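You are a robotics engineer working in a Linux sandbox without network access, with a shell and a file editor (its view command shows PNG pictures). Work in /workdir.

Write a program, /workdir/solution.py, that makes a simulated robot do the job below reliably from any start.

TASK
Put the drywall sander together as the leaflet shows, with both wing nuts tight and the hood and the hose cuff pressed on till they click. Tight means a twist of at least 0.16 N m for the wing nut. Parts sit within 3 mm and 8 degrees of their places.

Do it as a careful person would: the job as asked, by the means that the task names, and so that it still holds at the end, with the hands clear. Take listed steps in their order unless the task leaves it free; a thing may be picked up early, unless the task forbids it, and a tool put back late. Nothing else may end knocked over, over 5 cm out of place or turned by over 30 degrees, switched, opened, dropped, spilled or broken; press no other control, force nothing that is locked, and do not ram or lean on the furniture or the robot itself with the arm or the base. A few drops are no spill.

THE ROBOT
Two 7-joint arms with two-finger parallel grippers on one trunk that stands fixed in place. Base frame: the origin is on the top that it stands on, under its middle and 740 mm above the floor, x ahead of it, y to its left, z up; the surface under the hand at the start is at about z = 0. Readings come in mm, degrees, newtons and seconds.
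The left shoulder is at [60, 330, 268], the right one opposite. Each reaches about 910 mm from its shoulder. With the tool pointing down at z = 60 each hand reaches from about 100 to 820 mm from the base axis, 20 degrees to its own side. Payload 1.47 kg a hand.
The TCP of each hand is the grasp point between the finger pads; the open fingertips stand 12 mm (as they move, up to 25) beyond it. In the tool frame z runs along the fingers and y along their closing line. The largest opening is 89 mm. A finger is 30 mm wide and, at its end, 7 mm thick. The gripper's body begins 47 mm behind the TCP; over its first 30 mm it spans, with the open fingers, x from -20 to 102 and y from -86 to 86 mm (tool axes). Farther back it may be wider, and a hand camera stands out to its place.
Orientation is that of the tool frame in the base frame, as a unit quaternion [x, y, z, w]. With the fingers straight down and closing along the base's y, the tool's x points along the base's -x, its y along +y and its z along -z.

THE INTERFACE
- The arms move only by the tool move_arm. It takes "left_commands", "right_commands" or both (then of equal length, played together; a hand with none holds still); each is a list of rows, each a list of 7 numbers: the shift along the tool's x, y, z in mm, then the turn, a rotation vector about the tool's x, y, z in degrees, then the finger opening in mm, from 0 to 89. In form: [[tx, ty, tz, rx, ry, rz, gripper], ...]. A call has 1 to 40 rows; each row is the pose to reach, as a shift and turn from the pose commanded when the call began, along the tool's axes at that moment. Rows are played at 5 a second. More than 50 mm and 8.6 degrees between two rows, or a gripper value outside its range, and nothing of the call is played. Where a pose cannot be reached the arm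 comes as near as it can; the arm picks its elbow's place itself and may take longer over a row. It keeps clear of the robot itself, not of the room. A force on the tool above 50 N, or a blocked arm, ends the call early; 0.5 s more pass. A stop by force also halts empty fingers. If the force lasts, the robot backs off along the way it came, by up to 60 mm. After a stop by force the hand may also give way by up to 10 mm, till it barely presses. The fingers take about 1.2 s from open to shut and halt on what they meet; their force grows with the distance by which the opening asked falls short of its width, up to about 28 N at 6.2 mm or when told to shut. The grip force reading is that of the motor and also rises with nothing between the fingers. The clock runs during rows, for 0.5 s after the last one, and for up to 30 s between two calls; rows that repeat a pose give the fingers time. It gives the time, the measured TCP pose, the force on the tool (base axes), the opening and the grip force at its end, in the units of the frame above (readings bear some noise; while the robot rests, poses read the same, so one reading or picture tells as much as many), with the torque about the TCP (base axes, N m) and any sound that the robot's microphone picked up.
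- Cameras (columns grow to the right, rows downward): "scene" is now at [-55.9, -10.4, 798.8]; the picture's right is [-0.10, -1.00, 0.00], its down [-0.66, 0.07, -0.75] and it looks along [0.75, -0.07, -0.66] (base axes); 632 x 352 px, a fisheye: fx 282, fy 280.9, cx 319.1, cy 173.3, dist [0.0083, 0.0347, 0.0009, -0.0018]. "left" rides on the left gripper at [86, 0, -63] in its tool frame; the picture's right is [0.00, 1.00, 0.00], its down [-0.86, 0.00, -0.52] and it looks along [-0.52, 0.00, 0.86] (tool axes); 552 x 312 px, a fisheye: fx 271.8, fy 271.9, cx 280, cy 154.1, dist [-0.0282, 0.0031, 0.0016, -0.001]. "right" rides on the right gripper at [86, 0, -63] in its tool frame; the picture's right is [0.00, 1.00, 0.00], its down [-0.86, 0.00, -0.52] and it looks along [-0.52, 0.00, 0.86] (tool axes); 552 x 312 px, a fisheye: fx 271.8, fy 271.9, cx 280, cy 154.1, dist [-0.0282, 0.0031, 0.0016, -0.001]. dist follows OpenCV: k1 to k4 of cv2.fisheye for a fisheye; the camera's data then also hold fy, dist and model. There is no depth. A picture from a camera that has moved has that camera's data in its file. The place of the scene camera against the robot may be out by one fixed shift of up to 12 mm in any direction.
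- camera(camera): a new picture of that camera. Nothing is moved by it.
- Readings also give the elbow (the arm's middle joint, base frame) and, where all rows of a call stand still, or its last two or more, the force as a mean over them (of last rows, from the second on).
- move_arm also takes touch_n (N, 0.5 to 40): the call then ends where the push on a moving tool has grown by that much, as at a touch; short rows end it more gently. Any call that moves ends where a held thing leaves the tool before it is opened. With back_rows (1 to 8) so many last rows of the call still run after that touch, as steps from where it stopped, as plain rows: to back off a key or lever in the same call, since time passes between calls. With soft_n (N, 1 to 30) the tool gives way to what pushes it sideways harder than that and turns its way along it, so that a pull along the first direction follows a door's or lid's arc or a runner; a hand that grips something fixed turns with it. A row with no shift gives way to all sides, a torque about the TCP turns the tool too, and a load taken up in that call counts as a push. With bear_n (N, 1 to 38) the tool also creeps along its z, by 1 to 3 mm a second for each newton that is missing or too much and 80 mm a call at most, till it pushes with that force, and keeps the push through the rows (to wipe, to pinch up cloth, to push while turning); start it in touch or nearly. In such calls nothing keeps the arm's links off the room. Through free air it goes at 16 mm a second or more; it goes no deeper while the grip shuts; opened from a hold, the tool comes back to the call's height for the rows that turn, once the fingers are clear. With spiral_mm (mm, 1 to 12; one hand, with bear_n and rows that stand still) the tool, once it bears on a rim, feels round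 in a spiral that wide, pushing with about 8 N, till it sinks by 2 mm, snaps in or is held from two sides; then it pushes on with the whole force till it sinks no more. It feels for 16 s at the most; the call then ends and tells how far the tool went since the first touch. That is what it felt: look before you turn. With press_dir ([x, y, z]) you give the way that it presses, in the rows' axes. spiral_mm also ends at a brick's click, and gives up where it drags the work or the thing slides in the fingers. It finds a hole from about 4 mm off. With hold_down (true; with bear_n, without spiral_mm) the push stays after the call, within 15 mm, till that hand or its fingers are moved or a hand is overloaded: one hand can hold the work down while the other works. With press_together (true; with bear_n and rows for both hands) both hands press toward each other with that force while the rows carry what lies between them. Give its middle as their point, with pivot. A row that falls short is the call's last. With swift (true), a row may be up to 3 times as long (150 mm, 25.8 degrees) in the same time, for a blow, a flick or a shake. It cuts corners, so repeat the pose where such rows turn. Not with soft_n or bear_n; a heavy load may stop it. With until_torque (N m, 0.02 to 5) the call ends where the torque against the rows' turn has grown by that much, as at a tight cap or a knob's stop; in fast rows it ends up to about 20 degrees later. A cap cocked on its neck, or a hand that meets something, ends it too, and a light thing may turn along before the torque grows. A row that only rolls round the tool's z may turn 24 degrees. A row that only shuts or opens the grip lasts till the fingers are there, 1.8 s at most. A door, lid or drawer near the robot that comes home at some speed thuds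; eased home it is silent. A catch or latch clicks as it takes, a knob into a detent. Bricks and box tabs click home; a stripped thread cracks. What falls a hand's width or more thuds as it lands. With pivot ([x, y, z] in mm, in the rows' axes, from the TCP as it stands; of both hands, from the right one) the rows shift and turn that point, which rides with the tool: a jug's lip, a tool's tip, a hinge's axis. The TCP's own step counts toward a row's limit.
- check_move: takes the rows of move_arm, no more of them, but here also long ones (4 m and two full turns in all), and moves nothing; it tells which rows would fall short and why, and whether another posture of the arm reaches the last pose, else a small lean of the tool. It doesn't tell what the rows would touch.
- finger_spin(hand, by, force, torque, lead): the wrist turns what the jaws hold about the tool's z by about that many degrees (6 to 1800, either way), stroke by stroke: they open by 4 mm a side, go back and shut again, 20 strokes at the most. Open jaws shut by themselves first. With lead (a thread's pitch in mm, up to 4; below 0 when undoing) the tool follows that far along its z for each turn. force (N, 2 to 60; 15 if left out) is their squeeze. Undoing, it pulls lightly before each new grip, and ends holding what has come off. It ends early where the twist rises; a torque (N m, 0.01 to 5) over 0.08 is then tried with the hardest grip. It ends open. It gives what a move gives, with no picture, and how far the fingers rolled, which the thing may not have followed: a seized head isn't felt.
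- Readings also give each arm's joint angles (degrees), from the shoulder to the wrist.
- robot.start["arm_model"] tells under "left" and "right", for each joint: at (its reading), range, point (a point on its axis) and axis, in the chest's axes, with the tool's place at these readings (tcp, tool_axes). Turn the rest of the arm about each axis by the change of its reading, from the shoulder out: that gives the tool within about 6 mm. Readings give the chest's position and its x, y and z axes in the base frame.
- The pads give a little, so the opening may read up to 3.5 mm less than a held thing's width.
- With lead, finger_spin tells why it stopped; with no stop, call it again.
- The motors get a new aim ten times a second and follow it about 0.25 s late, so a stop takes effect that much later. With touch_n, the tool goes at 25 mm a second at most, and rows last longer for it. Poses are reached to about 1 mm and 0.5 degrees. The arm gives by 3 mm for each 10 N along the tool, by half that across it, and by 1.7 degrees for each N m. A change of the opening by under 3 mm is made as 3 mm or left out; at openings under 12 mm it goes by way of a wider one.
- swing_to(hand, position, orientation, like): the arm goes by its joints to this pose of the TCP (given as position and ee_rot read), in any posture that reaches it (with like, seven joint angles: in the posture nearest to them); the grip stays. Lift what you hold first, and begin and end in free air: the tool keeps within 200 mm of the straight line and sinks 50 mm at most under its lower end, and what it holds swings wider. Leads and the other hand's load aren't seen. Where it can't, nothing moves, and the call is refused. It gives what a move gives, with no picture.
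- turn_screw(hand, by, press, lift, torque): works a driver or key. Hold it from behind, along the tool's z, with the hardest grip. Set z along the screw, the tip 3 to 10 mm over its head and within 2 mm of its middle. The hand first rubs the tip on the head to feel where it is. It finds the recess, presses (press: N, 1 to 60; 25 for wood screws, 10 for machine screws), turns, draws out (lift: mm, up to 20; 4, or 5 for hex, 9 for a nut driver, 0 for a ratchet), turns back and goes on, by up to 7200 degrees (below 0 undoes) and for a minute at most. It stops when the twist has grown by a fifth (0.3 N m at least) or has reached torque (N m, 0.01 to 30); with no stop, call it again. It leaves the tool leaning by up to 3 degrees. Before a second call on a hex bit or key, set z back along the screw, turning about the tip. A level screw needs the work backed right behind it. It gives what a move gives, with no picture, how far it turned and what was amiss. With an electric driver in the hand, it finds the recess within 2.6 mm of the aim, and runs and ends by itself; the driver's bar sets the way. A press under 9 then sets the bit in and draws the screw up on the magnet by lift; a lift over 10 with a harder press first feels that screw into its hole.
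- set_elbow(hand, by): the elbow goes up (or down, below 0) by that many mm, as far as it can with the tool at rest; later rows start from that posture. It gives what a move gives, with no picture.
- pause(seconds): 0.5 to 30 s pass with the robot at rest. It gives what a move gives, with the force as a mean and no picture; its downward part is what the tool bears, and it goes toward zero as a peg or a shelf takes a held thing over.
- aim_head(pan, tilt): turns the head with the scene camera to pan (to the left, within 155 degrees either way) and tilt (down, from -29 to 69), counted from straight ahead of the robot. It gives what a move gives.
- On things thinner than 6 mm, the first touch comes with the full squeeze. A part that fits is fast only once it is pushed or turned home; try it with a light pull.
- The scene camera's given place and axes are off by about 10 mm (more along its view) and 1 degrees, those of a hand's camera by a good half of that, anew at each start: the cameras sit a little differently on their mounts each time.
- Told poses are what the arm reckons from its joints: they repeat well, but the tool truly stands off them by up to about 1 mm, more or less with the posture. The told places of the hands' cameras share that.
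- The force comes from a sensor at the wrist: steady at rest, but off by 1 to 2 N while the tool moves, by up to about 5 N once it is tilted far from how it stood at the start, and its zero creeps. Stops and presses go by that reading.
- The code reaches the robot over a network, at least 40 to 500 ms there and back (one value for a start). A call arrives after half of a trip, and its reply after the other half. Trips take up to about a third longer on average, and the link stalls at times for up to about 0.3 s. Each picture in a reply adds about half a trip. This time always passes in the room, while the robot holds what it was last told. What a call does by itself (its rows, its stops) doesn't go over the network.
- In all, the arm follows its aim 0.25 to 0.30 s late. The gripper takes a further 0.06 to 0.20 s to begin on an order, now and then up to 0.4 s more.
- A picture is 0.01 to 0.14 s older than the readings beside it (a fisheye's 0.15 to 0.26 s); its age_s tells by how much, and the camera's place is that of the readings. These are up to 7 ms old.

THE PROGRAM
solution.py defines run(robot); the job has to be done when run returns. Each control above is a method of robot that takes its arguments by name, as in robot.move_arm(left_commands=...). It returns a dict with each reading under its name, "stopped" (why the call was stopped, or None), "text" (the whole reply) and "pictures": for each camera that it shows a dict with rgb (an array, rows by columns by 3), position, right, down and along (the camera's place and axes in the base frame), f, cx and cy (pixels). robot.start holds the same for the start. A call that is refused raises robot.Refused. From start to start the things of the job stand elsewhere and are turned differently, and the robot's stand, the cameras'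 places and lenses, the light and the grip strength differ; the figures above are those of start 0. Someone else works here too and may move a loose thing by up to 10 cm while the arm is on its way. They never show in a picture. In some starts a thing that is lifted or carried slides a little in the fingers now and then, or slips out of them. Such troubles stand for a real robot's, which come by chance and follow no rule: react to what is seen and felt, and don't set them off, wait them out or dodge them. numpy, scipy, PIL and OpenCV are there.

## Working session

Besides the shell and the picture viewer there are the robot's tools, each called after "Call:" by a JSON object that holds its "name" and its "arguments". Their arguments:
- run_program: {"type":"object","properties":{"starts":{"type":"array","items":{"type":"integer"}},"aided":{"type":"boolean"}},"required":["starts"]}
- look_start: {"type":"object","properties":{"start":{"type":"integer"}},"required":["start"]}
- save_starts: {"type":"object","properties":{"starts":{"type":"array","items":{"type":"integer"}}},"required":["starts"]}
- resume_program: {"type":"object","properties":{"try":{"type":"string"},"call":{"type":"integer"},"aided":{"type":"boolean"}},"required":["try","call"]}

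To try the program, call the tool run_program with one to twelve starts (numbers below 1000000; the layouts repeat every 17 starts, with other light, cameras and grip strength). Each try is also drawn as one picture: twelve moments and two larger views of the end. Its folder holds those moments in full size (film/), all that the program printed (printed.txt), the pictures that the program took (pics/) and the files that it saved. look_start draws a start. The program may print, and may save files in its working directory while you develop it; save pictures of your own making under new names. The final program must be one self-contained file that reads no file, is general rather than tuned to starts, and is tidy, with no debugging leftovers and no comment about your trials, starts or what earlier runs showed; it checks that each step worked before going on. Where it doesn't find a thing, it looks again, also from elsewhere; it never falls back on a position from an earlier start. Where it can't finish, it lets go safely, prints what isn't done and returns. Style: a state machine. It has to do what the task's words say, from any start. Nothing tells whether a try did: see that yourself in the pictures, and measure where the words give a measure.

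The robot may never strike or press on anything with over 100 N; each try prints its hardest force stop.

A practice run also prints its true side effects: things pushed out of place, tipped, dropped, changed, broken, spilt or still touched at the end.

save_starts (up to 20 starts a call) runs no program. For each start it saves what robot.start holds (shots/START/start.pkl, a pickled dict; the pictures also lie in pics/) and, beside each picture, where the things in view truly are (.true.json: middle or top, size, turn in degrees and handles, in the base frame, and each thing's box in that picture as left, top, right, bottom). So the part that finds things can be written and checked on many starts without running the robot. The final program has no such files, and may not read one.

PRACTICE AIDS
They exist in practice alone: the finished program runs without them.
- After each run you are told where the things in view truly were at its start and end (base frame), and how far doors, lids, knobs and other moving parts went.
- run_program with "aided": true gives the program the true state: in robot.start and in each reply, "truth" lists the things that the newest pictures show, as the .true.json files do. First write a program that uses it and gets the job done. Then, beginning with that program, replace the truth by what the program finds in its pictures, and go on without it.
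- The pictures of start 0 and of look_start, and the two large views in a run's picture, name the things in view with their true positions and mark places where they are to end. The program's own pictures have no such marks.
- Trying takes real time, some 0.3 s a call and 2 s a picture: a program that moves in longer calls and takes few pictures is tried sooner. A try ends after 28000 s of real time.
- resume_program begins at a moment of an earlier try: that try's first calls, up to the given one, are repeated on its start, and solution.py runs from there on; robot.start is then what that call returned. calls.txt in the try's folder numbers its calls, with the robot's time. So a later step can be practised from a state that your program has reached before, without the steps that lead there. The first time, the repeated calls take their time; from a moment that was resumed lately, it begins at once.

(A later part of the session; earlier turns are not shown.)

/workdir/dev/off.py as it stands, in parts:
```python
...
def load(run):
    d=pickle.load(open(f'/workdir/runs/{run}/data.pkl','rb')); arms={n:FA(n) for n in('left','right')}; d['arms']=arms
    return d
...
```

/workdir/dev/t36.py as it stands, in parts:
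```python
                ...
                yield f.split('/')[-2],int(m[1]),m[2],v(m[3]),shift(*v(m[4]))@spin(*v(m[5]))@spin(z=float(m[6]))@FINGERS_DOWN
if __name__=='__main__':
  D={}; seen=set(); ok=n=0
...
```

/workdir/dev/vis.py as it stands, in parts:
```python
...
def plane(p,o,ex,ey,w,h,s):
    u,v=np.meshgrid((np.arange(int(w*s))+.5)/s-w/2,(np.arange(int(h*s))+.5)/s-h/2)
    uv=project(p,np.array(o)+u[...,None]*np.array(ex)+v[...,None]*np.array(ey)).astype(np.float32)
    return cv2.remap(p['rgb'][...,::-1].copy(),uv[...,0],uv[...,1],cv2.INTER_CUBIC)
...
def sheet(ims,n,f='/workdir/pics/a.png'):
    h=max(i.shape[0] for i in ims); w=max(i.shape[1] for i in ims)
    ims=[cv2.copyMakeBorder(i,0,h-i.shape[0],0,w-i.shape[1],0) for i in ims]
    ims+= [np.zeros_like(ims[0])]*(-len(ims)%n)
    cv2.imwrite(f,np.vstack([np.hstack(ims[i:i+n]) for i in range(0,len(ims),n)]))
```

Call:
{"name": "run_program", "arguments": {"starts": [100,101,102,103,104,105,106,107,108,109,110,111], "aided": false}}

```text
start 100: the program ran to its end; ended at 1278 s after 707 calls; force stops 0; side effects: none; picture: runs/050_start100/film.png
truly, at the start (base frame, mm): sander plate middle [245.0, 148.0, 17.0], turned -30.0 degrees; clamp bar middle [371.0, -117.0, 11.0], turned -104.0 degrees; dust grid middle [260.0, 477.0, 17.0], turned -94.0 degrees; clamp bar middle [341.0, -181.0, 11.0], turned -99.0 degrees; suction ring middle [339.0, -257.0, 15.0], turned -99.0 degrees; wing nut middle [234.0, -129.0, 14.0], turned -165.0 degrees; sander hood middle [395.0, 452.0, 32.0], turned 84.0 degrees; wing nut middle [153.0, -200.0, 8.0], turned 107.0 degrees; hose cuff middle [235.0, -240.0, 36.0], turned -99.0 degrees; sander leaflet middle [571.0, 163.0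, 133.0], turned -90.0 degrees; sander hood board middle [320.0, 473.0, 6.0], turned -94.0 degrees; finishing trowel middle [820.0, -200.0, 174.0], turned -90.0 degrees; sander parts board middle [296.0, -174.0, 6.0], turned -99.0 degrees
truly, at the end (base frame, mm): sander plate middle [259.0, 118.0, 17.0], turned -21.0 degrees; clamp bar middle [146.0, 159.0, 19.0], turned 159.0 degrees; clamp bar middle [371.0, 74.0, 19.0], turned -21.0 degrees; suction ring middle [315.0, 96.0, 51.0], turned -136.0 degrees; wing nut middle [371.0, 75.0, 34.0], turned 169.0 degrees; sander hood middle [259.0, 118.0, 54.0], turned -21.0 degrees; wing nut middle [146.0, 160.0, 34.0], turned 84.0 degrees; hose cuff middle [315.0, 96.0, 92.0], turned 93.0 degrees; orange crew t-shirt middle [142.0, 893.0, 44.0], its own corners (two of the hem, then the upper outer ends) [[48.0, 885.0, 3.0], [153.0, 912.0, 2.0], [62.0, 764.0, 12.0], [74.0, 952.0, 1.0]], the middle of its top edge [252.0, 861.0, 4.0], 12% lying open; sander hood board middle [320.0, 473.0, 6.0], turned -94.0 degrees
the sander is assembled

start 101: the program ran to its end; ended at 1852 s after 941 calls; force stops 0; side effects: none; picture: runs/050_start101/film.png
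truly, at the start (base frame, mm): sander plate middle [221.0, 121.0, 17.0], turned 68.0 degrees; clamp bar middle [300.0, -120.0, 11.0], turned -88.0 degrees; dust grid middle [208.0, 438.0, 17.0], turned -85.0 degrees; clamp bar middle [302.0, -190.0, 11.0], turned -88.0 degrees; suction ring middle [335.0, -261.0, 15.0], turned 129.0 degrees; wing nut middle [132.0, -266.0, 9.0], turned 131.0 degrees; sander hood middle [312.0, 447.0, 46.0], turned -85.0 degrees; wing nut middle [158.0, -143.0, 13.0], turned 6.0 degrees; hose cuff middle [210.0, -268.0, 36.0], turned -88.0 degrees; sander leaflet middle [505.0, 78.0, 133.0], turned -87.0 degrees; sander hood board middle [267.0, 443.0, 6.0], turned -85.0 degrees; sander parts board middle [257.0, -191.0, 6.0], turned -88.0 degrees
truly, at the end (base frame, mm): sander plate middle [218.0, 120.0, 17.0], turned 69.0 degrees; clamp bar middle [174.0, 8.0, 19.0], turned -111.0 degrees; clamp bar middle [261.0, 233.0, 19.0], turned -110.0 degrees; suction ring middle [196.0, 65.0, 51.0], turned -169.0 degrees; wing nut middle [262.0, 232.0, 34.0], turned -86.0 degrees; sander hood middle [218.0, 120.0, 54.0], turned -111.0 degrees; wing nut middle [174.0, 8.0, 34.0], turned -19.0 degrees; hose cuff middle [196.0, 64.0, 92.0], turned 24.0 degrees; orange crew t-shirt middle [92.0, 843.0, 44.0], its own corners (two of the hem, then the upper outer ends) [[-2.0, 835.0, 3.0], [103.0, 862.0, 2.0], [12.0, 714.0, 12.0], [23.0, 902.0, 1.0]], the middle of its top edge [202.0, 811.0, 4.0], 12% lying open; sander hood board middle [267.0, 443.0, 6.0], turned -85.0 degrees
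survey: the plate was not found
survey: the plate was not found
pick: the left arm has no posture for that pose
the sander is assembled

start 102: the program ran to its end; ended at 1214 s after 701 calls; force stops 0; side effects: none; picture: runs/050_start102/film.png
truly, at the start (base frame, mm): sander plate middle [397.0, 150.0, 17.0], turned -70.0 degrees; clamp bar middle [405.0, -115.0, 11.0], turned -90.0 degrees; dust grid middle [301.0, 473.0, 17.0], turned -92.0 degrees; clamp bar middle [414.0, -167.0, 11.0], turned 71.0 degrees; suction ring middle [424.0, -230.0, 15.0], turned 178.0 degrees; wing nut middle [214.0, -248.0, 8.0], turned 53.0 degrees; sander hood middle [406.0, 470.0, 46.0], turned -92.0 degrees; wing nut middle [269.0, -168.0, 13.0], turned 95.0 degrees; hose cuff middle [281.0, -261.0, 26.0], turned 77.0 degrees; sander parts board middle [360.0, -185.0, 6.0], turned -90.0 degrees; sander leaflet middle [609.0, 201.0, 133.0], turned -88.0 degrees; sander hood board middle [361.0, 472.0, 6.0], turned -92.0 degrees
truly, at the end (base frame, mm): sander plate middle [398.0, 151.0, 17.0], turned -71.0 degrees; clamp bar middle [439.0, 37.0, 19.0], turned -71.0 degrees; clamp bar middle [359.0, 264.0, 19.0], turned 109.0 degrees; suction ring middle [419.0, 95.0, 51.0], turned -101.0 degrees; wing nut middle [439.0, 37.0, 34.0], turned -22.0 degrees; sander hood middle [398.0, 151.0, 54.0], turned -71.0 degrees; wing nut middle [358.0, 264.0, 34.0], turned -120.0 degrees; hose cuff middle [418.0, 94.0, 92.0], turned -178.0 degrees; orange crew t-shirt middle [192.0, 843.0, 44.0], its own corners (two of the hem, then the upper outer ends) [[98.0, 835.0, 3.0], [203.0, 862.0, 2.0], [112.0, 714.0, 12.0], [123.0, 902.0, 1.0]],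 the middle of its top edge [302.0, 811.0, 4.0], 12% lying open
pick: the wing nut lies askew in the fingers
the sander is assembled

start 103: the program ran to its end; ended at 1348 s after 785 calls; force stops 0; side effects: none; picture: runs/050_start103/film.png
truly, at the start (base frame, mm): sander plate middle [276.0, 95.0, 17.0], turned -132.0 degrees; clamp bar middle [351.0, -158.0, 11.0], turned -89.0 degrees; dust grid middle [254.0, 382.0, 17.0], turned -85.0 degrees; clamp bar middle [353.0, -228.0, 11.0], turned -89.0 degrees; suction ring middle [402.0, -292.0, 15.0], turned 82.0 degrees; wing nut middle [147.0, -211.0, 8.0], turned -49.0 degrees; sander hood middle [358.0, 391.0, 46.0], turned -85.0 degrees; wing nut middle [206.0, -276.0, 13.0], turned -85.0 degrees; hose cuff middle [277.0, -320.0, 26.0], turned 20.0 degrees; sander parts board middle [308.0, -229.0, 6.0], turned -89.0 degrees; sander leaflet middle [569.0, 93.0, 133.0], turned -87.0 degrees; sander hood board middle [313.0, 387.0, 6.0], turned -85.0 degrees
truly, at the end (base frame, mm): sander plate middle [276.0, 96.0, 17.0], turned -131.0 degrees; clamp bar middle [355.0, 188.0, 19.0], turned -130.0 degrees; clamp bar middle [197.0, 5.0, 19.0], turned -131.0 degrees; suction ring middle [236.0, 52.0, 51.0], turned 103.0 degrees; wing nut middle [197.0, 5.0, 34.0], turned -42.0 degrees; sander hood middle [276.0, 96.0, 54.0], turned -131.0 degrees; wing nut middle [355.0, 187.0, 34.0], turned 58.0 degrees; hose cuff middle [237.0, 51.0, 92.0], turned -116.0 degrees; orange crew t-shirt middle [142.0, 793.0, 44.0], its own corners (two of the hem, then the upper outer ends) [[48.0, 785.0, 3.0], [153.0, 812.0, 2.0], [62.0, 664.0, 12.0], [73.0, 852.0, 1.0]], the middle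 of its top edge [252.0, 761.0, 4.0], 12% lying open
pick: the fingers did not close rightly on the hose cuff
the sander is assembled

start 104: the program ran to its end; ended at 1830 s after 1051 calls; force stops 0; side effects: none; picture: runs/050_start104/film.png
truly, at the start (base frame, mm): sander plate middle [271.0, 117.0, 17.0], turned -170.0 degrees; clamp bar middle [361.0, -193.0, 11.0], turned 175.0 degrees; dust grid middle [258.0, 317.0, 17.0], turned -111.0 degrees; clamp bar middle [351.0, -267.0, 11.0], turned -86.0 degrees; suction ring middle [280.0, -207.0, 15.0], turned -134.0 degrees; wing nut middle [177.0, -320.0, 8.0], turned -118.0 degrees; sander hood middle [357.0, 361.0, 46.0], turned -86.0 degrees; wing nut middle [216.0, -283.0, 14.0], turned -162.0 degrees; hose cuff middle [248.0, -357.0, 26.0], turned 18.0 degrees; sander hood board middle [313.0, 358.0, 6.0], turned -86.0 degrees; sander leaflet middle [582.0, 30.0, 133.0], turned -89.0 degrees; sander parts board middle [306.0, -270.0, 6.0], turned -86.0 degrees
truly, at the end (base frame, mm): sander plate middle [266.0, 122.0, 17.0], turned -171.0 degrees; clamp bar middle [385.0, 141.0, 19.0], turned -171.0 degrees; clamp bar middle [148.0, 104.0, 19.0], turned 9.0 degrees; wing nut middle [385.0, 141.0, 34.0], turned 76.0 degrees; sander hood middle [266.0, 122.0, 54.0], turned 9.0 degrees; hose cuff middle [325.0, 132.0, 92.0], turned 169.0 degrees; orange crew t-shirt middle [142.0, 793.0, 44.0], its own corners (two of the hem, then the upper outer ends) [[48.0, 785.0, 3.0], [152.0, 812.0, 2.0], [61.0, 664.0, 12.0], [73.0, 852.0, 1.0]], the middle of its top edge [252.0, 761.0, 4.0], 12% lying open
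restage: the left arm did not arrive: stopped in row 25 (left hand): the held thing left the tool; the commanded pose is now the measured one
pick: the wing nut lies askew in the fingers
fit: the right arm did not arrive: stopped in row 5 (right hand): the held thing left the tool; the commanded pose is now the measured one
the sander is assembled

start 105: the program ran to its end; ended at 1391 s after 842 calls; force stops 0; side effects: none; picture: runs/050_start105/film.png
truly, at the start (base frame, mm): sander plate middle [292.0, 183.0, 17.0], turned 69.0 degrees; clamp bar middle [297.0, -78.0, 11.0], turned -87.0 degrees; dust grid middle [200.0, 475.0, 17.0], turned -90.0 degrees; clamp bar middle [301.0, -148.0, 11.0], turned -87.0 degrees; suction ring middle [270.0, -212.0, 15.0], turned -109.0 degrees; wing nut middle [121.0, -211.0, 8.0], turned -145.0 degrees; sander hood middle [316.0, 441.0, 32.0], turned 88.0 degrees; wing nut middle [195.0, -118.0, 14.0], turned -149.0 degrees; hose cuff middle [209.0, -227.0, 36.0], turned -87.0 degrees; sander leaflet middle [515.0, 114.0, 133.0], turned -85.0 degrees; sander hood board middle [260.0, 475.0, 6.0], turned -90.0 degrees; finishing trowel middle [770.0, -200.0, 174.0], turned -90.0 degrees; sander parts board middle [256.0, -150.0, 6.0], turned -87.0 degrees
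truly, at the end (base frame, mm): sander plate middle [290.0, 182.0, 17.0], turned 68.0 degrees; clamp bar middle [334.0, 294.0, 19.0], turned -111.0 degrees; clamp bar middle [245.0, 69.0, 19.0], turned -112.0 degrees; suction ring middle [268.0, 126.0, 51.0], turned -152.0 degrees; sander hood middle [290.0, 182.0, 54.0], turned -112.0 degrees; hose cuff middle [268.0, 126.0, 92.0], turned 153.0 degrees; orange crew t-shirt middle [92.0, 893.0, 44.0], its own corners (two of the hem, then the upper outer ends) [[-2.0, 885.0, 3.0], [103.0, 912.0, 2.0], [12.0, 764.0, 12.0], [24.0, 952.0, 1.0]], the middle of its top edge [202.0, 861.0, 4.0], 12% lying open; sander hood board middle [260.0, 474.0, 6.0], turned -90.0 degrees
pick: no clear way for the left arm
pick: the wing nut lies askew in the fingers
the sander is assembled

start 106: the program ran to its end; ended at 1369 s after 740 calls; force stops 0; side effects: none; picture: runs/050_start106/film.png
truly, at the start (base frame, mm): sander plate middle [253.0, 145.0, 17.0], turned -160.0 degrees; clamp bar middle [315.0, -75.0, 11.0], turned -85.0 degrees; dust grid middle [259.0, 465.0, 17.0], turned -87.0 degrees; clamp bar middle [389.0, -80.0, 11.0], turned -180.0 degrees; suction ring middle [325.0, -197.0, 15.0], turned -132.0 degrees; wing nut middle [156.0, -150.0, 8.0], turned -52.0 degrees; sander hood middle [363.0, 471.0, 46.0], turned -87.0 degrees; wing nut middle [228.0, -94.0, 13.0], turned 27.0 degrees; hose cuff middle [257.0, -183.0, 26.0], turned 42.0 degrees; sander hood board middle [319.0, 468.0, 6.0], turned -87.0 degrees; sander leaflet middle [571.0, 105.0, 133.0], turned -92.0 degrees; sander parts board middle [310.0, -135.0, 6.0], turned -90.0 degrees
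truly, at the end (base frame, mm): sander plate middle [251.0, 146.0, 17.0], turned -159.0 degrees; clamp bar middle [363.0, 190.0, 19.0], turned -159.0 degrees; clamp bar middle [139.0, 103.0, 19.0], turned -159.0 degrees; suction ring middle [307.0, 167.0, 51.0], turned 7.0 degrees; wing nut middle [139.0, 102.0, 34.0], turned 90.0 degrees; sander hood middle [251.0, 146.0, 54.0], turned 21.0 degrees; wing nut middle [363.0, 190.0, 34.0], turned -93.0 degrees; hose cuff middle [307.0, 168.0, 92.0], turned 111.0 degrees; orange crew t-shirt middle [142.0, 893.0, 44.0], its own corners (two of the hem, then the upper outer ends) [[48.0, 885.0, 3.0], [153.0, 912.0, 2.0], [62.0, 764.0, 12.0], [74.0, 952.0, 1.0]], the middle of its top edge [252.0, 861.0, 4.0], 12% lying open
pick: the wing nut has been moved
the sander is assembled

start 107: the program ran to its end; ended at 1406 s after 759 calls; force stops 0; side effects: none; picture: runs/050_start107/film.png
truly, at the start (base frame, mm): sander plate middle [385.0, 167.0, 17.0], turned -58.0 degrees; clamp bar middle [408.0, -75.0, 11.0], turned -90.0 degrees; dust grid middle [309.0, 523.0, 17.0], turned -58.0 degrees; clamp bar middle [415.0, -191.0, 11.0], turned -83.0 degrees; suction ring middle [271.0, -242.0, 15.0], turned -7.0 degrees; wing nut middle [220.0, -142.0, 8.0], turned 45.0 degrees; sander hood middle [412.0, 510.0, 46.0], turned -85.0 degrees; wing nut middle [211.0, -211.0, 8.0], turned -112.0 degrees; hose cuff middle [354.0, -238.0, 26.0], turned 89.0 degrees; sander leaflet middle [618.0, 161.0, 133.0], turned -92.0 degrees; sander hood board middle [367.0, 506.0, 6.0], turned -85.0 degrees; sander parts board middle [363.0, -145.0, 6.0], turned -90.0 degrees
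truly, at the end (base frame, mm): sander plate middle [378.0, 169.0, 17.0], turned -58.0 degrees; clamp bar middle [314.0, 271.0, 19.0], turned -58.0 degrees; clamp bar middle [443.0, 67.0, 19.0], turned -57.0 degrees; suction ring middle [409.0, 118.0, 51.0], turned -119.0 degrees; sander hood middle [378.0, 169.0, 54.0], turned -58.0 degrees; hose cuff middle [410.0, 118.0, 92.0], turned -35.0 degrees; orange crew t-shirt middle [192.0, 893.0, 44.0], its own corners (two of the hem, then the upper outer ends) [[98.0, 885.0, 3.0], [203.0, 912.0, 2.0], [112.0, 764.0, 12.0], [124.0, 952.0, 1.0]], the middle of its top edge [302.0, 861.0, 4.0], 12% lying open
pick: no clear way for the left arm
pick: the wing nut lies askew in the fingers
pick: the hood has been moved
the sander is assembled

start 108: the program ran to its end; ended at 1596 s after 942 calls; force stops 0; side effects: none; picture: runs/050_start108/film.png
truly, at the start (base frame, mm): sander plate middle [255.0, -156.0, 17.0], turned 126.0 degrees; clamp bar middle [344.0, -405.0, 11.0], turned -92.0 degrees; dust grid middle [254.0, 179.0, 17.0], turned -96.0 degrees; clamp bar middle [359.0, -478.0, 11.0], turned -97.0 degrees; suction ring middle [360.0, -554.0, 15.0], turned -97.0 degrees; wing nut middle [186.0, -438.0, 7.0], turned 87.0 degrees; sander hood middle [358.0, 167.0, 46.0], turned -96.0 degrees; wing nut middle [239.0, -432.0, 14.0], turned 168.0 degrees; hose cuff middle [276.0, -546.0, 26.0], turned -68.0 degrees; sander leaflet middle [566.0, 7.0, 133.0], turned -91.0 degrees; sander hood board middle [313.0, 172.0, 6.0], turned -96.0 degrees; sander parts board middle [314.0, -473.0, 6.0], turned -97.0 degrees
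truly, at the end (base frame, mm): sander plate middle [257.0, -156.0, 17.0], turned 128.0 degrees; clamp bar middle [333.0, -251.0, 19.0], turned -52.0 degrees; clamp bar middle [183.0, -62.0, 19.0], turned -52.0 degrees; sander hood middle [257.0, -156.0, 54.0], turned -52.0 degrees; wing nut middle [332.0, -251.0, 34.0], turned 34.0 degrees; hose cuff middle [295.0, -203.0, 92.0], turned 160.0 degrees; orange crew t-shirt middle [142.0, 593.0, 44.0], its own corners (two of the hem, then the upper outer ends) [[48.0, 585.0, 3.0], [152.0, 612.0, 2.0], [61.0, 464.0, 12.0], [73.0, 652.0, 1.0]], the middle of its top edge [252.0, 561.0, 4.0], 12% lying open; sander parts board middle [315.0, -473.0, 6.0], turned -97.0 degrees
survey: the plate was not found
pick: the wing nut has been moved
pick: the wing nut lies askew in the fingers
pick: the wing nut has been moved
pick: the wing nut has been moved
the sander is assembled

start 109: the program ran to its end; ended at 1564 s after 946 calls; force stops 0; side effects: none; picture: runs/050_start109/film.png
truly, at the start (base frame, mm): sander plate middle [222.0, -103.0, 17.0], turned -89.0 degrees; clamp bar middle [226.0, -338.0, 11.0], turned -104.0 degrees; dust grid middle [200.0, 225.0, 17.0], turned -90.0 degrees; clamp bar middle [298.0, -399.0, 11.0], turned -83.0 degrees; suction ring middle [317.0, -472.0, 15.0], turned -83.0 degrees; wing nut middle [130.0, -469.0, 9.0], turned -174.0 degrees; sander hood middle [305.0, 225.0, 46.0], turned -90.0 degrees; wing nut middle [194.0, -422.0, 14.0], turned -140.0 degrees; hose cuff middle [212.0, -485.0, 36.0], turned -83.0 degrees; sander leaflet middle [515.0, -96.0, 133.0], turned -89.0 degrees; sander hood board middle [260.0, 225.0, 6.0], turned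 -90.0 degrees
truly, at the end (base frame, mm): sander plate middle [220.0, -104.0, 17.0], turned -88.0 degrees; clamp bar middle [225.0, -225.0, 19.0], turned -87.0 degrees; clamp bar middle [214.0, 16.0, 19.0], turned 92.0 degrees; suction ring middle [217.0, -45.0, 51.0], turned 17.0 degrees; wing nut middle [225.0, -225.0, 34.0], turned 85.0 degrees; sander hood middle [220.0, -104.0, 54.0], turned 92.0 degrees; wing nut middle [215.0, 16.0, 34.0], turned 78.0 degrees; hose cuff middle [217.0, -44.0, 92.0], turned -84.0 degrees; orange crew t-shirt middle [92.0, 643.0, 44.0], its own corners (two of the hem, then the upper outer ends) [[-2.0, 635.0, 3.0], [102.0, 662.0, 2.0], [11.0, 514.0, 12.0], [23.0, 702.0, 1.0]], the middle of its top edge [202.0, 611.0, 4.0], 12% lying open
restage: the wing nut slipped out of the fingers
pick: the suction ring slipped out of the fingers
the sander is assembled

start 110: the program ran to its end; ended at 2525 s after 1314 calls; force stops 0; side effects: none; picture: runs/050_start110/film.png
truly, at the start (base frame, mm): sander plate middle [233.0, 83.0, 17.0], turned -166.0 degrees; clamp bar middle [298.0, -176.0, 11.0], turned -84.0 degrees; dust grid middle [206.0, 340.0, 17.0], turned -88.0 degrees; clamp bar middle [306.0, -245.0, 11.0], turned -84.0 degrees; suction ring middle [358.0, -296.0, 15.0], turned -163.0 degrees; wing nut middle [203.0, -213.0, 14.0], turned -67.0 degrees; sander hood middle [322.0, 373.0, 32.0], turned 85.0 degrees; wing nut middle [187.0, -282.0, 14.0], turned -72.0 degrees; hose cuff middle [266.0, -314.0, 26.0], turned 101.0 degrees; sander leaflet middle [515.0, 48.0, 133.0], turned -91.0 degrees; sander hood board middle [266.0, 342.0, 6.0], turned -88.0 degrees; sander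 parts board middle [261.0, -250.0, 6.0], turned -84.0 degrees
truly, at the end (base frame, mm): sander plate middle [232.0, 125.0, 17.0], turned 175.0 degrees; clamp bar middle [352.0, 115.0, 19.0], turned -5.0 degrees; dust grid middle [231.0, 124.0, 25.0], turned -5.0 degrees; clamp bar middle [112.0, 136.0, 19.0], turned -5.0 degrees; suction ring middle [292.0, 120.0, 51.0], turned -50.0 degrees; wing nut middle [112.0, 135.0, 34.0], turned 101.0 degrees; sander hood middle [232.0, 125.0, 54.0], turned -5.0 degrees; wing nut middle [352.0, 114.0, 34.0], turned 58.0 degrees; hose cuff middle [292.0, 119.0, 92.0], turned 174.0 degrees; orange crew t-shirt middle [92.0, 793.0, 44.0], its own corners (two of the hem, then the upper outer ends) [[-2.0, 785.0, 3.0], [103.0, 812.0, 2.0], [12.0, 664.0, 12.0], [23.0, 852.0, 1.0]], the middle of its top edge [202.0, 761.0, 4.0], 12% lying open
pick: the clamp bar has been moved
restage: the wing nut slipped out of the fingers
pick: the wing nut lies askew in the fingers
pick: the hood has been moved
pick: the hood has been moved
pick: the hood has been moved
pick: the hood has been moved
pick: the hood has been moved
pick: the hood has been moved
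pick: the hood has been moved
pick: the hood has been moved
fit: the seat for the hood is not where it was seen
pick: the hood has been moved
fit: the right arm did not arrive: stopped in row 13 (right hand): the held thing left the tool; the commanded pose is now the measured one
the sander is assembled

start 111: the program ran to its end; ended at 1275 s after 687 calls; force stops 0; side effects: none; picture: runs/050_start111/film.png
truly, at the start (base frame, mm): sander plate middle [260.0, 81.0, 17.0], turned -110.0 degrees; clamp bar middle [416.0, -144.0, 11.0], turned -89.0 degrees; dust grid middle [312.0, 469.0, 17.0], turned -87.0 degrees; clamp bar middle [417.0, -214.0, 11.0], turned -89.0 degrees; suction ring middle [408.0, -294.0, 15.0], turned 116.0 degrees; wing nut middle [329.0, -166.0, 14.0], turned 180.0 degrees; sander hood middle [448.0, 487.0, 32.0], turned 91.0 degrees; wing nut middle [206.0, -144.0, 8.0], turned -82.0 degrees; hose cuff middle [324.0, -291.0, 36.0], turned -89.0 degrees; sander parts board middle [372.0, -215.0, 6.0], turned -89.0 degrees; sander hood board middle [372.0, 472.0, 6.0], turned -87.0 degrees; sander leaflet middle [621.0, 91.0, 133.0], turned -89.0 degrees
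truly, at the end (base frame, mm): sander plate middle [253.0, 82.0, 17.0], turned -112.0 degrees; clamp bar middle [206.0, -30.0, 19.0], turned 69.0 degrees; clamp bar middle [298.0, 194.0, 19.0], turned 68.0 degrees; suction ring middle [230.0, 27.0, 51.0], turned -39.0 degrees; wing nut middle [299.0, 193.0, 34.0], turned 56.0 degrees; sander hood middle [253.0, 82.0, 54.0], turned -112.0 degrees; wing nut middle [207.0, -30.0, 34.0], turned 138.0 degrees; hose cuff middle [230.0, 26.0, 92.0], turned -93.0 degrees; orange crew t-shirt middle [192.0, 843.0, 44.0], its own corners (two of the hem, then the upper outer ends) [[98.0, 835.0, 3.0], [203.0, 862.0, 2.0], [112.0, 714.0, 12.0], [123.0, 902.0, 1.0]], the middle of its top edge [302.0, 811.0, 4.0], 12% lying open
pick: the clamp bar has been moved
the sander is assembled
```

```bash
cd /workdir; cmp solution.py runs/050_start100/solution.py && echo same; ls runs/050_start104 runs/050_start104/film; ls runs/050_start104/pics | tail -5; head -c 1500 runs/050_start104/calls.txt; echo; tail -5 runs/050_start104/calls.txt | cut -c1-400
```

```text
same
runs/050_start104:
calls.txt
film
film.png
pics
printed.txt
solution.py

runs/050_start104/film:
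00_0s.png
01_49s.png
02_102s.png
03_152s.png
04_239s.png
05_410s.png
06_634s.png
07_830s.png
08_1026s.png
09_1204s.png
10_1487s.png
11_1830s.png
927_right.png
930_right.json
930_right.png
934_right.json
934_right.png
1 0.1 s check_move
2 4.5 s move_arm
3 5.8 s swing_to
4 7.2 s swing_to
5 8.7 s swing_to
6 10.1 s swing_to
7 10.4 s check_move
8 14.3 s move_arm
9 14.5 s camera
10 14.8 s check_move
11 17.1 s move_arm
12 17.3 s camera
13 17.6 s check_move
14 19.4 s move_arm
15 19.6 s camera
16 19.9 s check_move
17 22.0 s move_arm
18 22.1 s camera
19 22.5 s check_move
20 24.6 s move_arm
21 24.8 s camera
22 25.1 s check_move
23 28.0 s move_arm
24 29.2 s swing_to
25 30.4 s swing_to
26 30.7 s check_move
27 32.6 s move_arm
28 34.0 s swing_to
29 35.4 s swing_to
30 36.7 s swing_to
31 38.0 s swing_to
32 38.2 s check_move
33 38.4 s check_move
34 38.7 s check_move
35 39.0 s check_move
36 44.0 s move_arm
37 44.2 s camera
38 44.5 s check_move
39 46.9 s move_arm
40 47.0 s camera
41 47.3 s check_move
42 49.0 s move_arm
43 49.2 s camera
44 49.5 s check_move
45 51.6 s move_arm
46 51.8 s camera
47 52.1 s check_move
48 54.2 s move_arm
49 54.4 s camera
50 56.6 s check_move
51 62.5 s move_arm
52 64.0 s move_arm
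53 64.2 s camera
54 64.6 s check_move
55 67.5 s move_arm
56 67.6 s camera
57 68.0 s check_move
58 72.1 s move_arm
59 72.2 s camera
60 72.5 s check_move
61 75.2 s move_arm
62 75.4 s camera
63 76.3 s check_move
64 80.6 s move_arm
65 82.0 s swing_to
66 83.3 s swing_to
67 84.5 s swing_to
68 85.1 s check_move
69 89.2 s move_arm
70 90.6 s swing_to
71 92.8 s swing_to
72 94.2 s swing_to
73 94.4 s check_move
74 98.3 s move_arm
75 98.5 s camera
76 98.8 s check_move
77 101.7 s move_arm
78 101.9 s camera
79 102.2 s che
1047 1824.8 s move_arm
1048 1826.0 s swing_to
1049 1827.5 s swing_to
1050 1828.9 s swing_to
1051 1830.3 s swing_to
```

View /workdir/runs/050_start104/film.png

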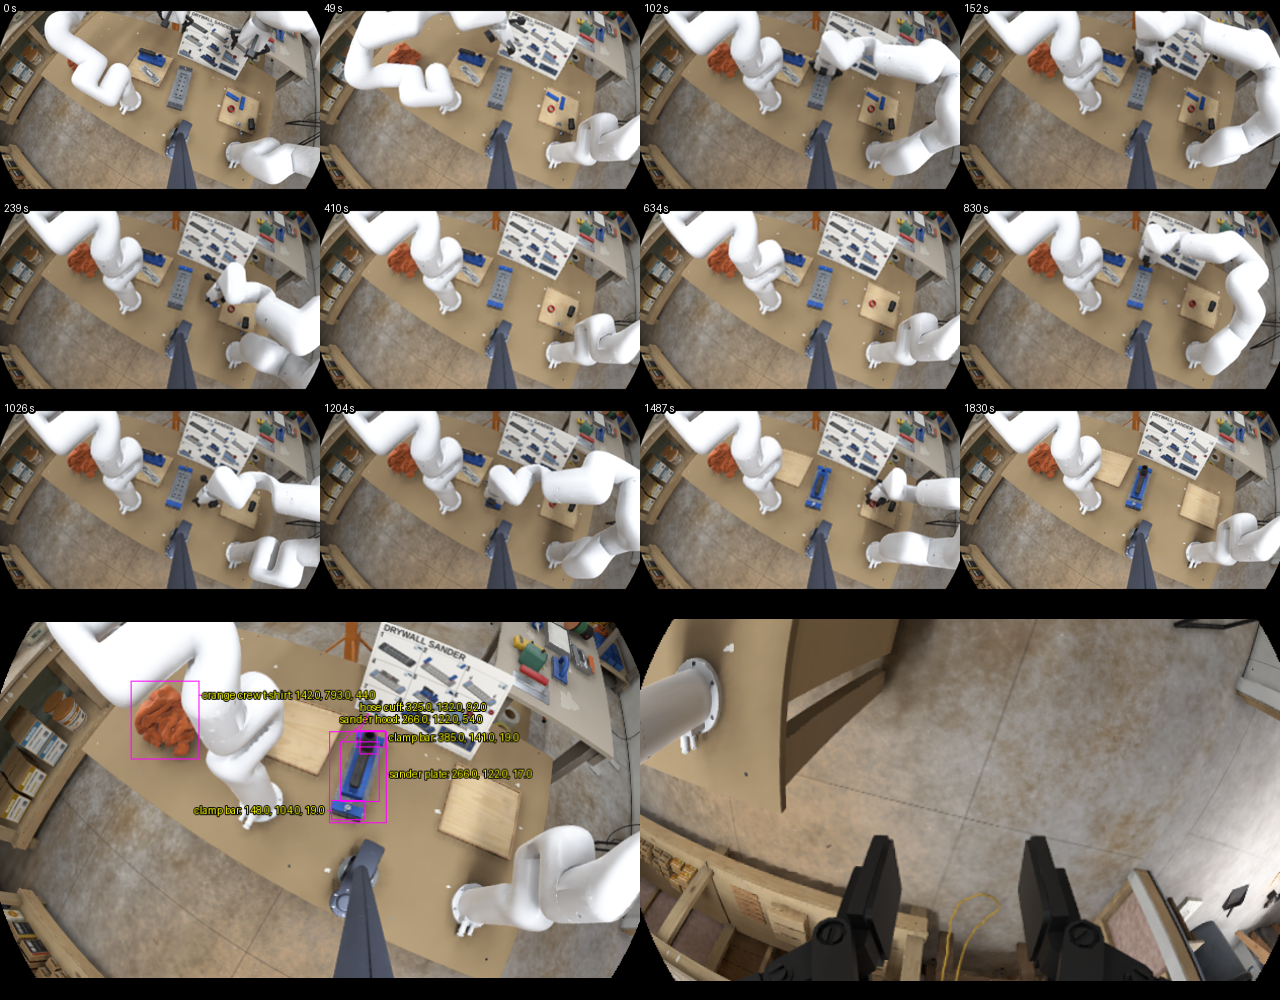

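```bash
cd /workdir; cat runs/050_start104/pics/934_right.json | head -50; for s in 100 104; do ls runs/050_start$s/pics/*.png | sed 's/.*\///' | sort -n | tr '\n' ' ' | cut -c1-2000; echo; done
```

```text
{"position": [358.0, -110.3, 142.9], "right": [0.8371, -0.547, -0.0027], "down": [-0.467, -0.7172, 0.5172], "along": [-0.2849, -0.4317, -0.8558], "f": 271.8, "cx": 280.0, "cy": 154.1, "fy": 271.9, "dist": [-0.0282, 0.0031, 0.0016, -0.001], "model": "fisheye", "age_s": 0.205}000_left.png 000_right.png 000_scene.png 008_right.png 012_right.png 015_right.png 018_right.png 022_right.png 029_left.png 033_left.png 036_left.png 039_left.png 043_left.png 051_left.png 054_left.png 058_left.png 061_left.png 079_right.png 083_right.png 086_right.png 090_right.png 094_right.png 097_right.png 111_right.png 115_right.png 118_right.png 121_right.png 125_right.png 128_right.png 134_right.png 153_right.png 157_right.png 160_right.png 163_right.png 169_right.png 200_left.png 203_left.png 208_left.png 223_left.png 226_left.png 231_left.png 246_left.png 249_left.png 252_left.png 255_left.png 263_left.png 368_left.png 371_left.png 375_left.png 390_left.png 393_left.png 397_left.png 412_left.png 415_left.png 432_right.png 435_right.png 438_right.png 445_right.png 449_right.png 560_left.png 563_left.png 571_left.png 574_left.png 579_left.png 597_left.png 600_left.png 604_left.png 618_left.png 621_left.png 629_left.png 632_left.png 636_left.png 670_right.png 678_right.png 682_right.png 689_right.png 694_right.png 721_left.png 725_left.png 729_left.png 736_left.png 740_left.png 

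000_left.png 000_right.png 000_scene.png 011_right.png 014_right.png 018_right.png 021_right.png 025_right.png 044_left.png 047_left.png 051_left.png 054_left.png 058_left.png 063_left.png 066_left.png 070_left.png 074_left.png 090_right.png 094_right.png 097_right.png 101_right.png 110_right.png 115_right.png 120_right.png 130_right.png 138_right.png 159_right.png 162_right.png 165_right.png 175_right.png 181_right.png 205_right.png 208_right.png 211_right.png 214_right.png 225_left.png 228_left.png 232_left.png 252_left.png 256_left.png 266_right.png 269_right.png 282_left.png 285_left.png 290_left.png 333_right.png 341_right.png 380_right.png 383_right.png 386_right.png 389_right.png 392_right.png 403_left.png 409_left.png 412_left.png 415_left.png 418_left.png 428_right.png 436_right.png 441_right.png 455_right.png 458_right.png 466_right.png 483_right.png 487_right.png 490_right.png 493_right.png 497_right.png 600_right.png 603_right.png 607_right.png 625_right.png 628_right.png 636_right.png 658_right.png 661_right.png 664_right.png 667_right.png 675_right.png 791_right.png 794_right.png 797_right.png 800_right.png 807_right.png 834_left.png 837_left.png 843_left.png 851_left.png 855_left.png 884_right.png 887_right.png 893_right.png 899_right.png 903_right.png 915_right.png 918_right.png 921_right.png 924_right.png 927_right.png 930_right.png 934_right.png 1056_left.png 1059_left.png 1064_left.png 1081_left.png 1084_left.png 1087_left.png 1090_left.png 1094_left.png 
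```

```bash
cd /workdir; sed -n 1,40p dev/vis.py; cat runs/050_start110/printed.txt; cat runs/050_start101/printed.txt
```

```text
import numpy as np, cv2, pickle
def project(p,P):
    P=np.asarray(P,float); d=P-p['position']
    x=d@p['right'];y=d@p['down'];z=d@p['along']
    r=np.hypot(x,y)+1e-12; th=np.arctan2(r,z); k=p['dist']; t2=th*th
    td=th*(1+t2*(k[0]+t2*(k[1]+t2*(k[2]+t2*k[3]))))
    return np.stack([p['cx']+p['f']*td*x/r,p['cy']+p['fy']*td*y/r],-1)
def ray(p,uv):
    uv=np.asarray(uv,float); a=(uv[...,0]-p['cx'])/p['f']; b=(uv[...,1]-p['cy'])/p['fy']
    td=np.hypot(a,b)+1e-12; th=td.copy(); k=p['dist']
    for _ in range(8):
        t2=th*th; th=td/(1+t2*(k[0]+t2*(k[1]+t2*(k[2]+t2*k[3]))))
    s=np.sin(th)/td
    return (a*s)[...,None]*p['right']+(b*s)[...,None]*p['down']+np.cos(th)[...,None]*p['along']
def plane(p,o,ex,ey,w,h,s):
    u,v=np.meshgrid((np.arange(int(w*s))+.5)/s-w/2,(np.arange(int(h*s))+.5)/s-h/2)
    uv=project(p,np.array(o)+u[...,None]*np.array(ex)+v[...,None]*np.array(ey)).astype(np.float32)
    return cv2.remap(p['rgb'][...,::-1].copy(),uv[...,0],uv[...,1],cv2.INTER_CUBIC)
def load(f): return pickle.load(open(f,'rb'))
def crop(p,c,half,out=400,name=None):
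    """virtual pinhole view centred on point c, half-width in mm at c"""
    al=np.array(c,float)-p['position']; d=np.linalg.norm(al); al/=d
    ex=p['right']-al*(p['right']@al); ex/=np.linalg.norm(ex); ey=np.cross(al,ex)
    im=plane(p,c,-ex,-ey,2*half,2*half,out/(2*half)+1e-9)
    if name: cv2.putText(im,name,(3,14),0,.5,(0,255,255),1)
    return im
def sheet(ims,n,f='/workdir/pics/a.png'):
    h=max(i.shape[0] for i in ims); w=max(i.shape[1] for i in ims)
    ims=[cv2.copyMakeBorder(i,0,h-i.shape[0],0,w-i.shape[1],0) for i in ims]
    ims+= [np.zeros_like(ims[0])]*(-len(ims)%n)
    cv2.imwrite(f,np.vstack([np.hstack(ims[i:i+n]) for i in range(0,len(ims),n)]))
pick: the clamp bar has been moved
restage: the wing nut slipped out of the fingers
pick: the wing nut lies askew in the fingers
pick: the hood has been moved
pick: the hood has been moved
pick: the hood has been moved
pick: the hood has been moved
pick: the hood has been moved
pick: the hood has been moved
pick: the hood has been moved
pick: the hood has been moved
fit: the seat for the hood is not where it was seen
pick: the hood has been moved
fit: the right arm did not arrive: stopped in row 13 (right hand): the held thing left the tool; the commanded pose is now the measured one
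the sander is assembled
survey: the plate was not found
survey: the plate was not found
pick: the left arm has no posture for that pose
the sander is assembled
```

```bash
cd /workdir/dev; cat > chk.py <<'E'
import sys,glob,json,numpy as np,cv2,vis
END={'050':{100:(259,118,-21),101:(218,120,69),102:(398,151,-71),103:(276,96,-131),104:(266,122,-171),105:(290,182,68),106:(251,146,-159),107:(378,169,-58),108:(257,-156,128),109:(220,-104,-88),110:(232,125,175),111:(253,82,-112)}}
def pics(run,s):
    for f in sorted(glob.glob(f'/workdir/runs/{run}_start{s}/pics/*t.png'),key=lambda f:int(f.split('/')[-1].split('_')[0])):
        p=json.load(open(f[:-3]+'json')); p={k:np.array(v) if isinstance(v,list) else v for k,v in p.items()}; p['f_']=f; p['n']=int(f.split('/')[-1].split('_')[0]); yield p
def views(run,s):
    x,y,yaw=END[run][s]; c=np.array([x,y,25.]); ex=np.array([np.cos(np.radians(yaw)),np.sin(np.radians(yaw)),0]); ey=np.cross(ex,(0,0,1)); out=[]
    for p in pics(run,s):
        d=c-p['position']
        if np.linalg.norm(d)<400 and d@p['along']/np.linalg.norm(d)>.96 and np.linalg.norm(d)>200:
            p['rgb']=cv2.imread(p['f_'])[...,::-1]; im=vis.plane(p,c,ex,ey,340,150,1.55)
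            m=im[85:145,160:370].astype(float); p['hood']=np.mean(m[...,0]>1.5*m[...,2]+10)>.15
            cv2.putText(im,f"{s} #{p['n']}",(3,14),0,.5,(0,255,255),1); out.append((p,im))
    return out
if __name__=='__main__':
    ims=[]
    for s in map(int,sys.argv[2:]):
        v=views(sys.argv[1],s); bare=[im for p,im in v if not p['hood']]
        ims+=[bare[-2],v[-2][1],v[-1][1]]
    vis.sheet(ims,3)
E
python3 chk.py 050 100 101 102 103 104 105; cp ../pics/a.png ../pics/chk1.png; python3 chk.py 050 106 107 108 109 110 111; cp ../pics/a.png ../pics/chk2.png
```

```text
(no output)
```

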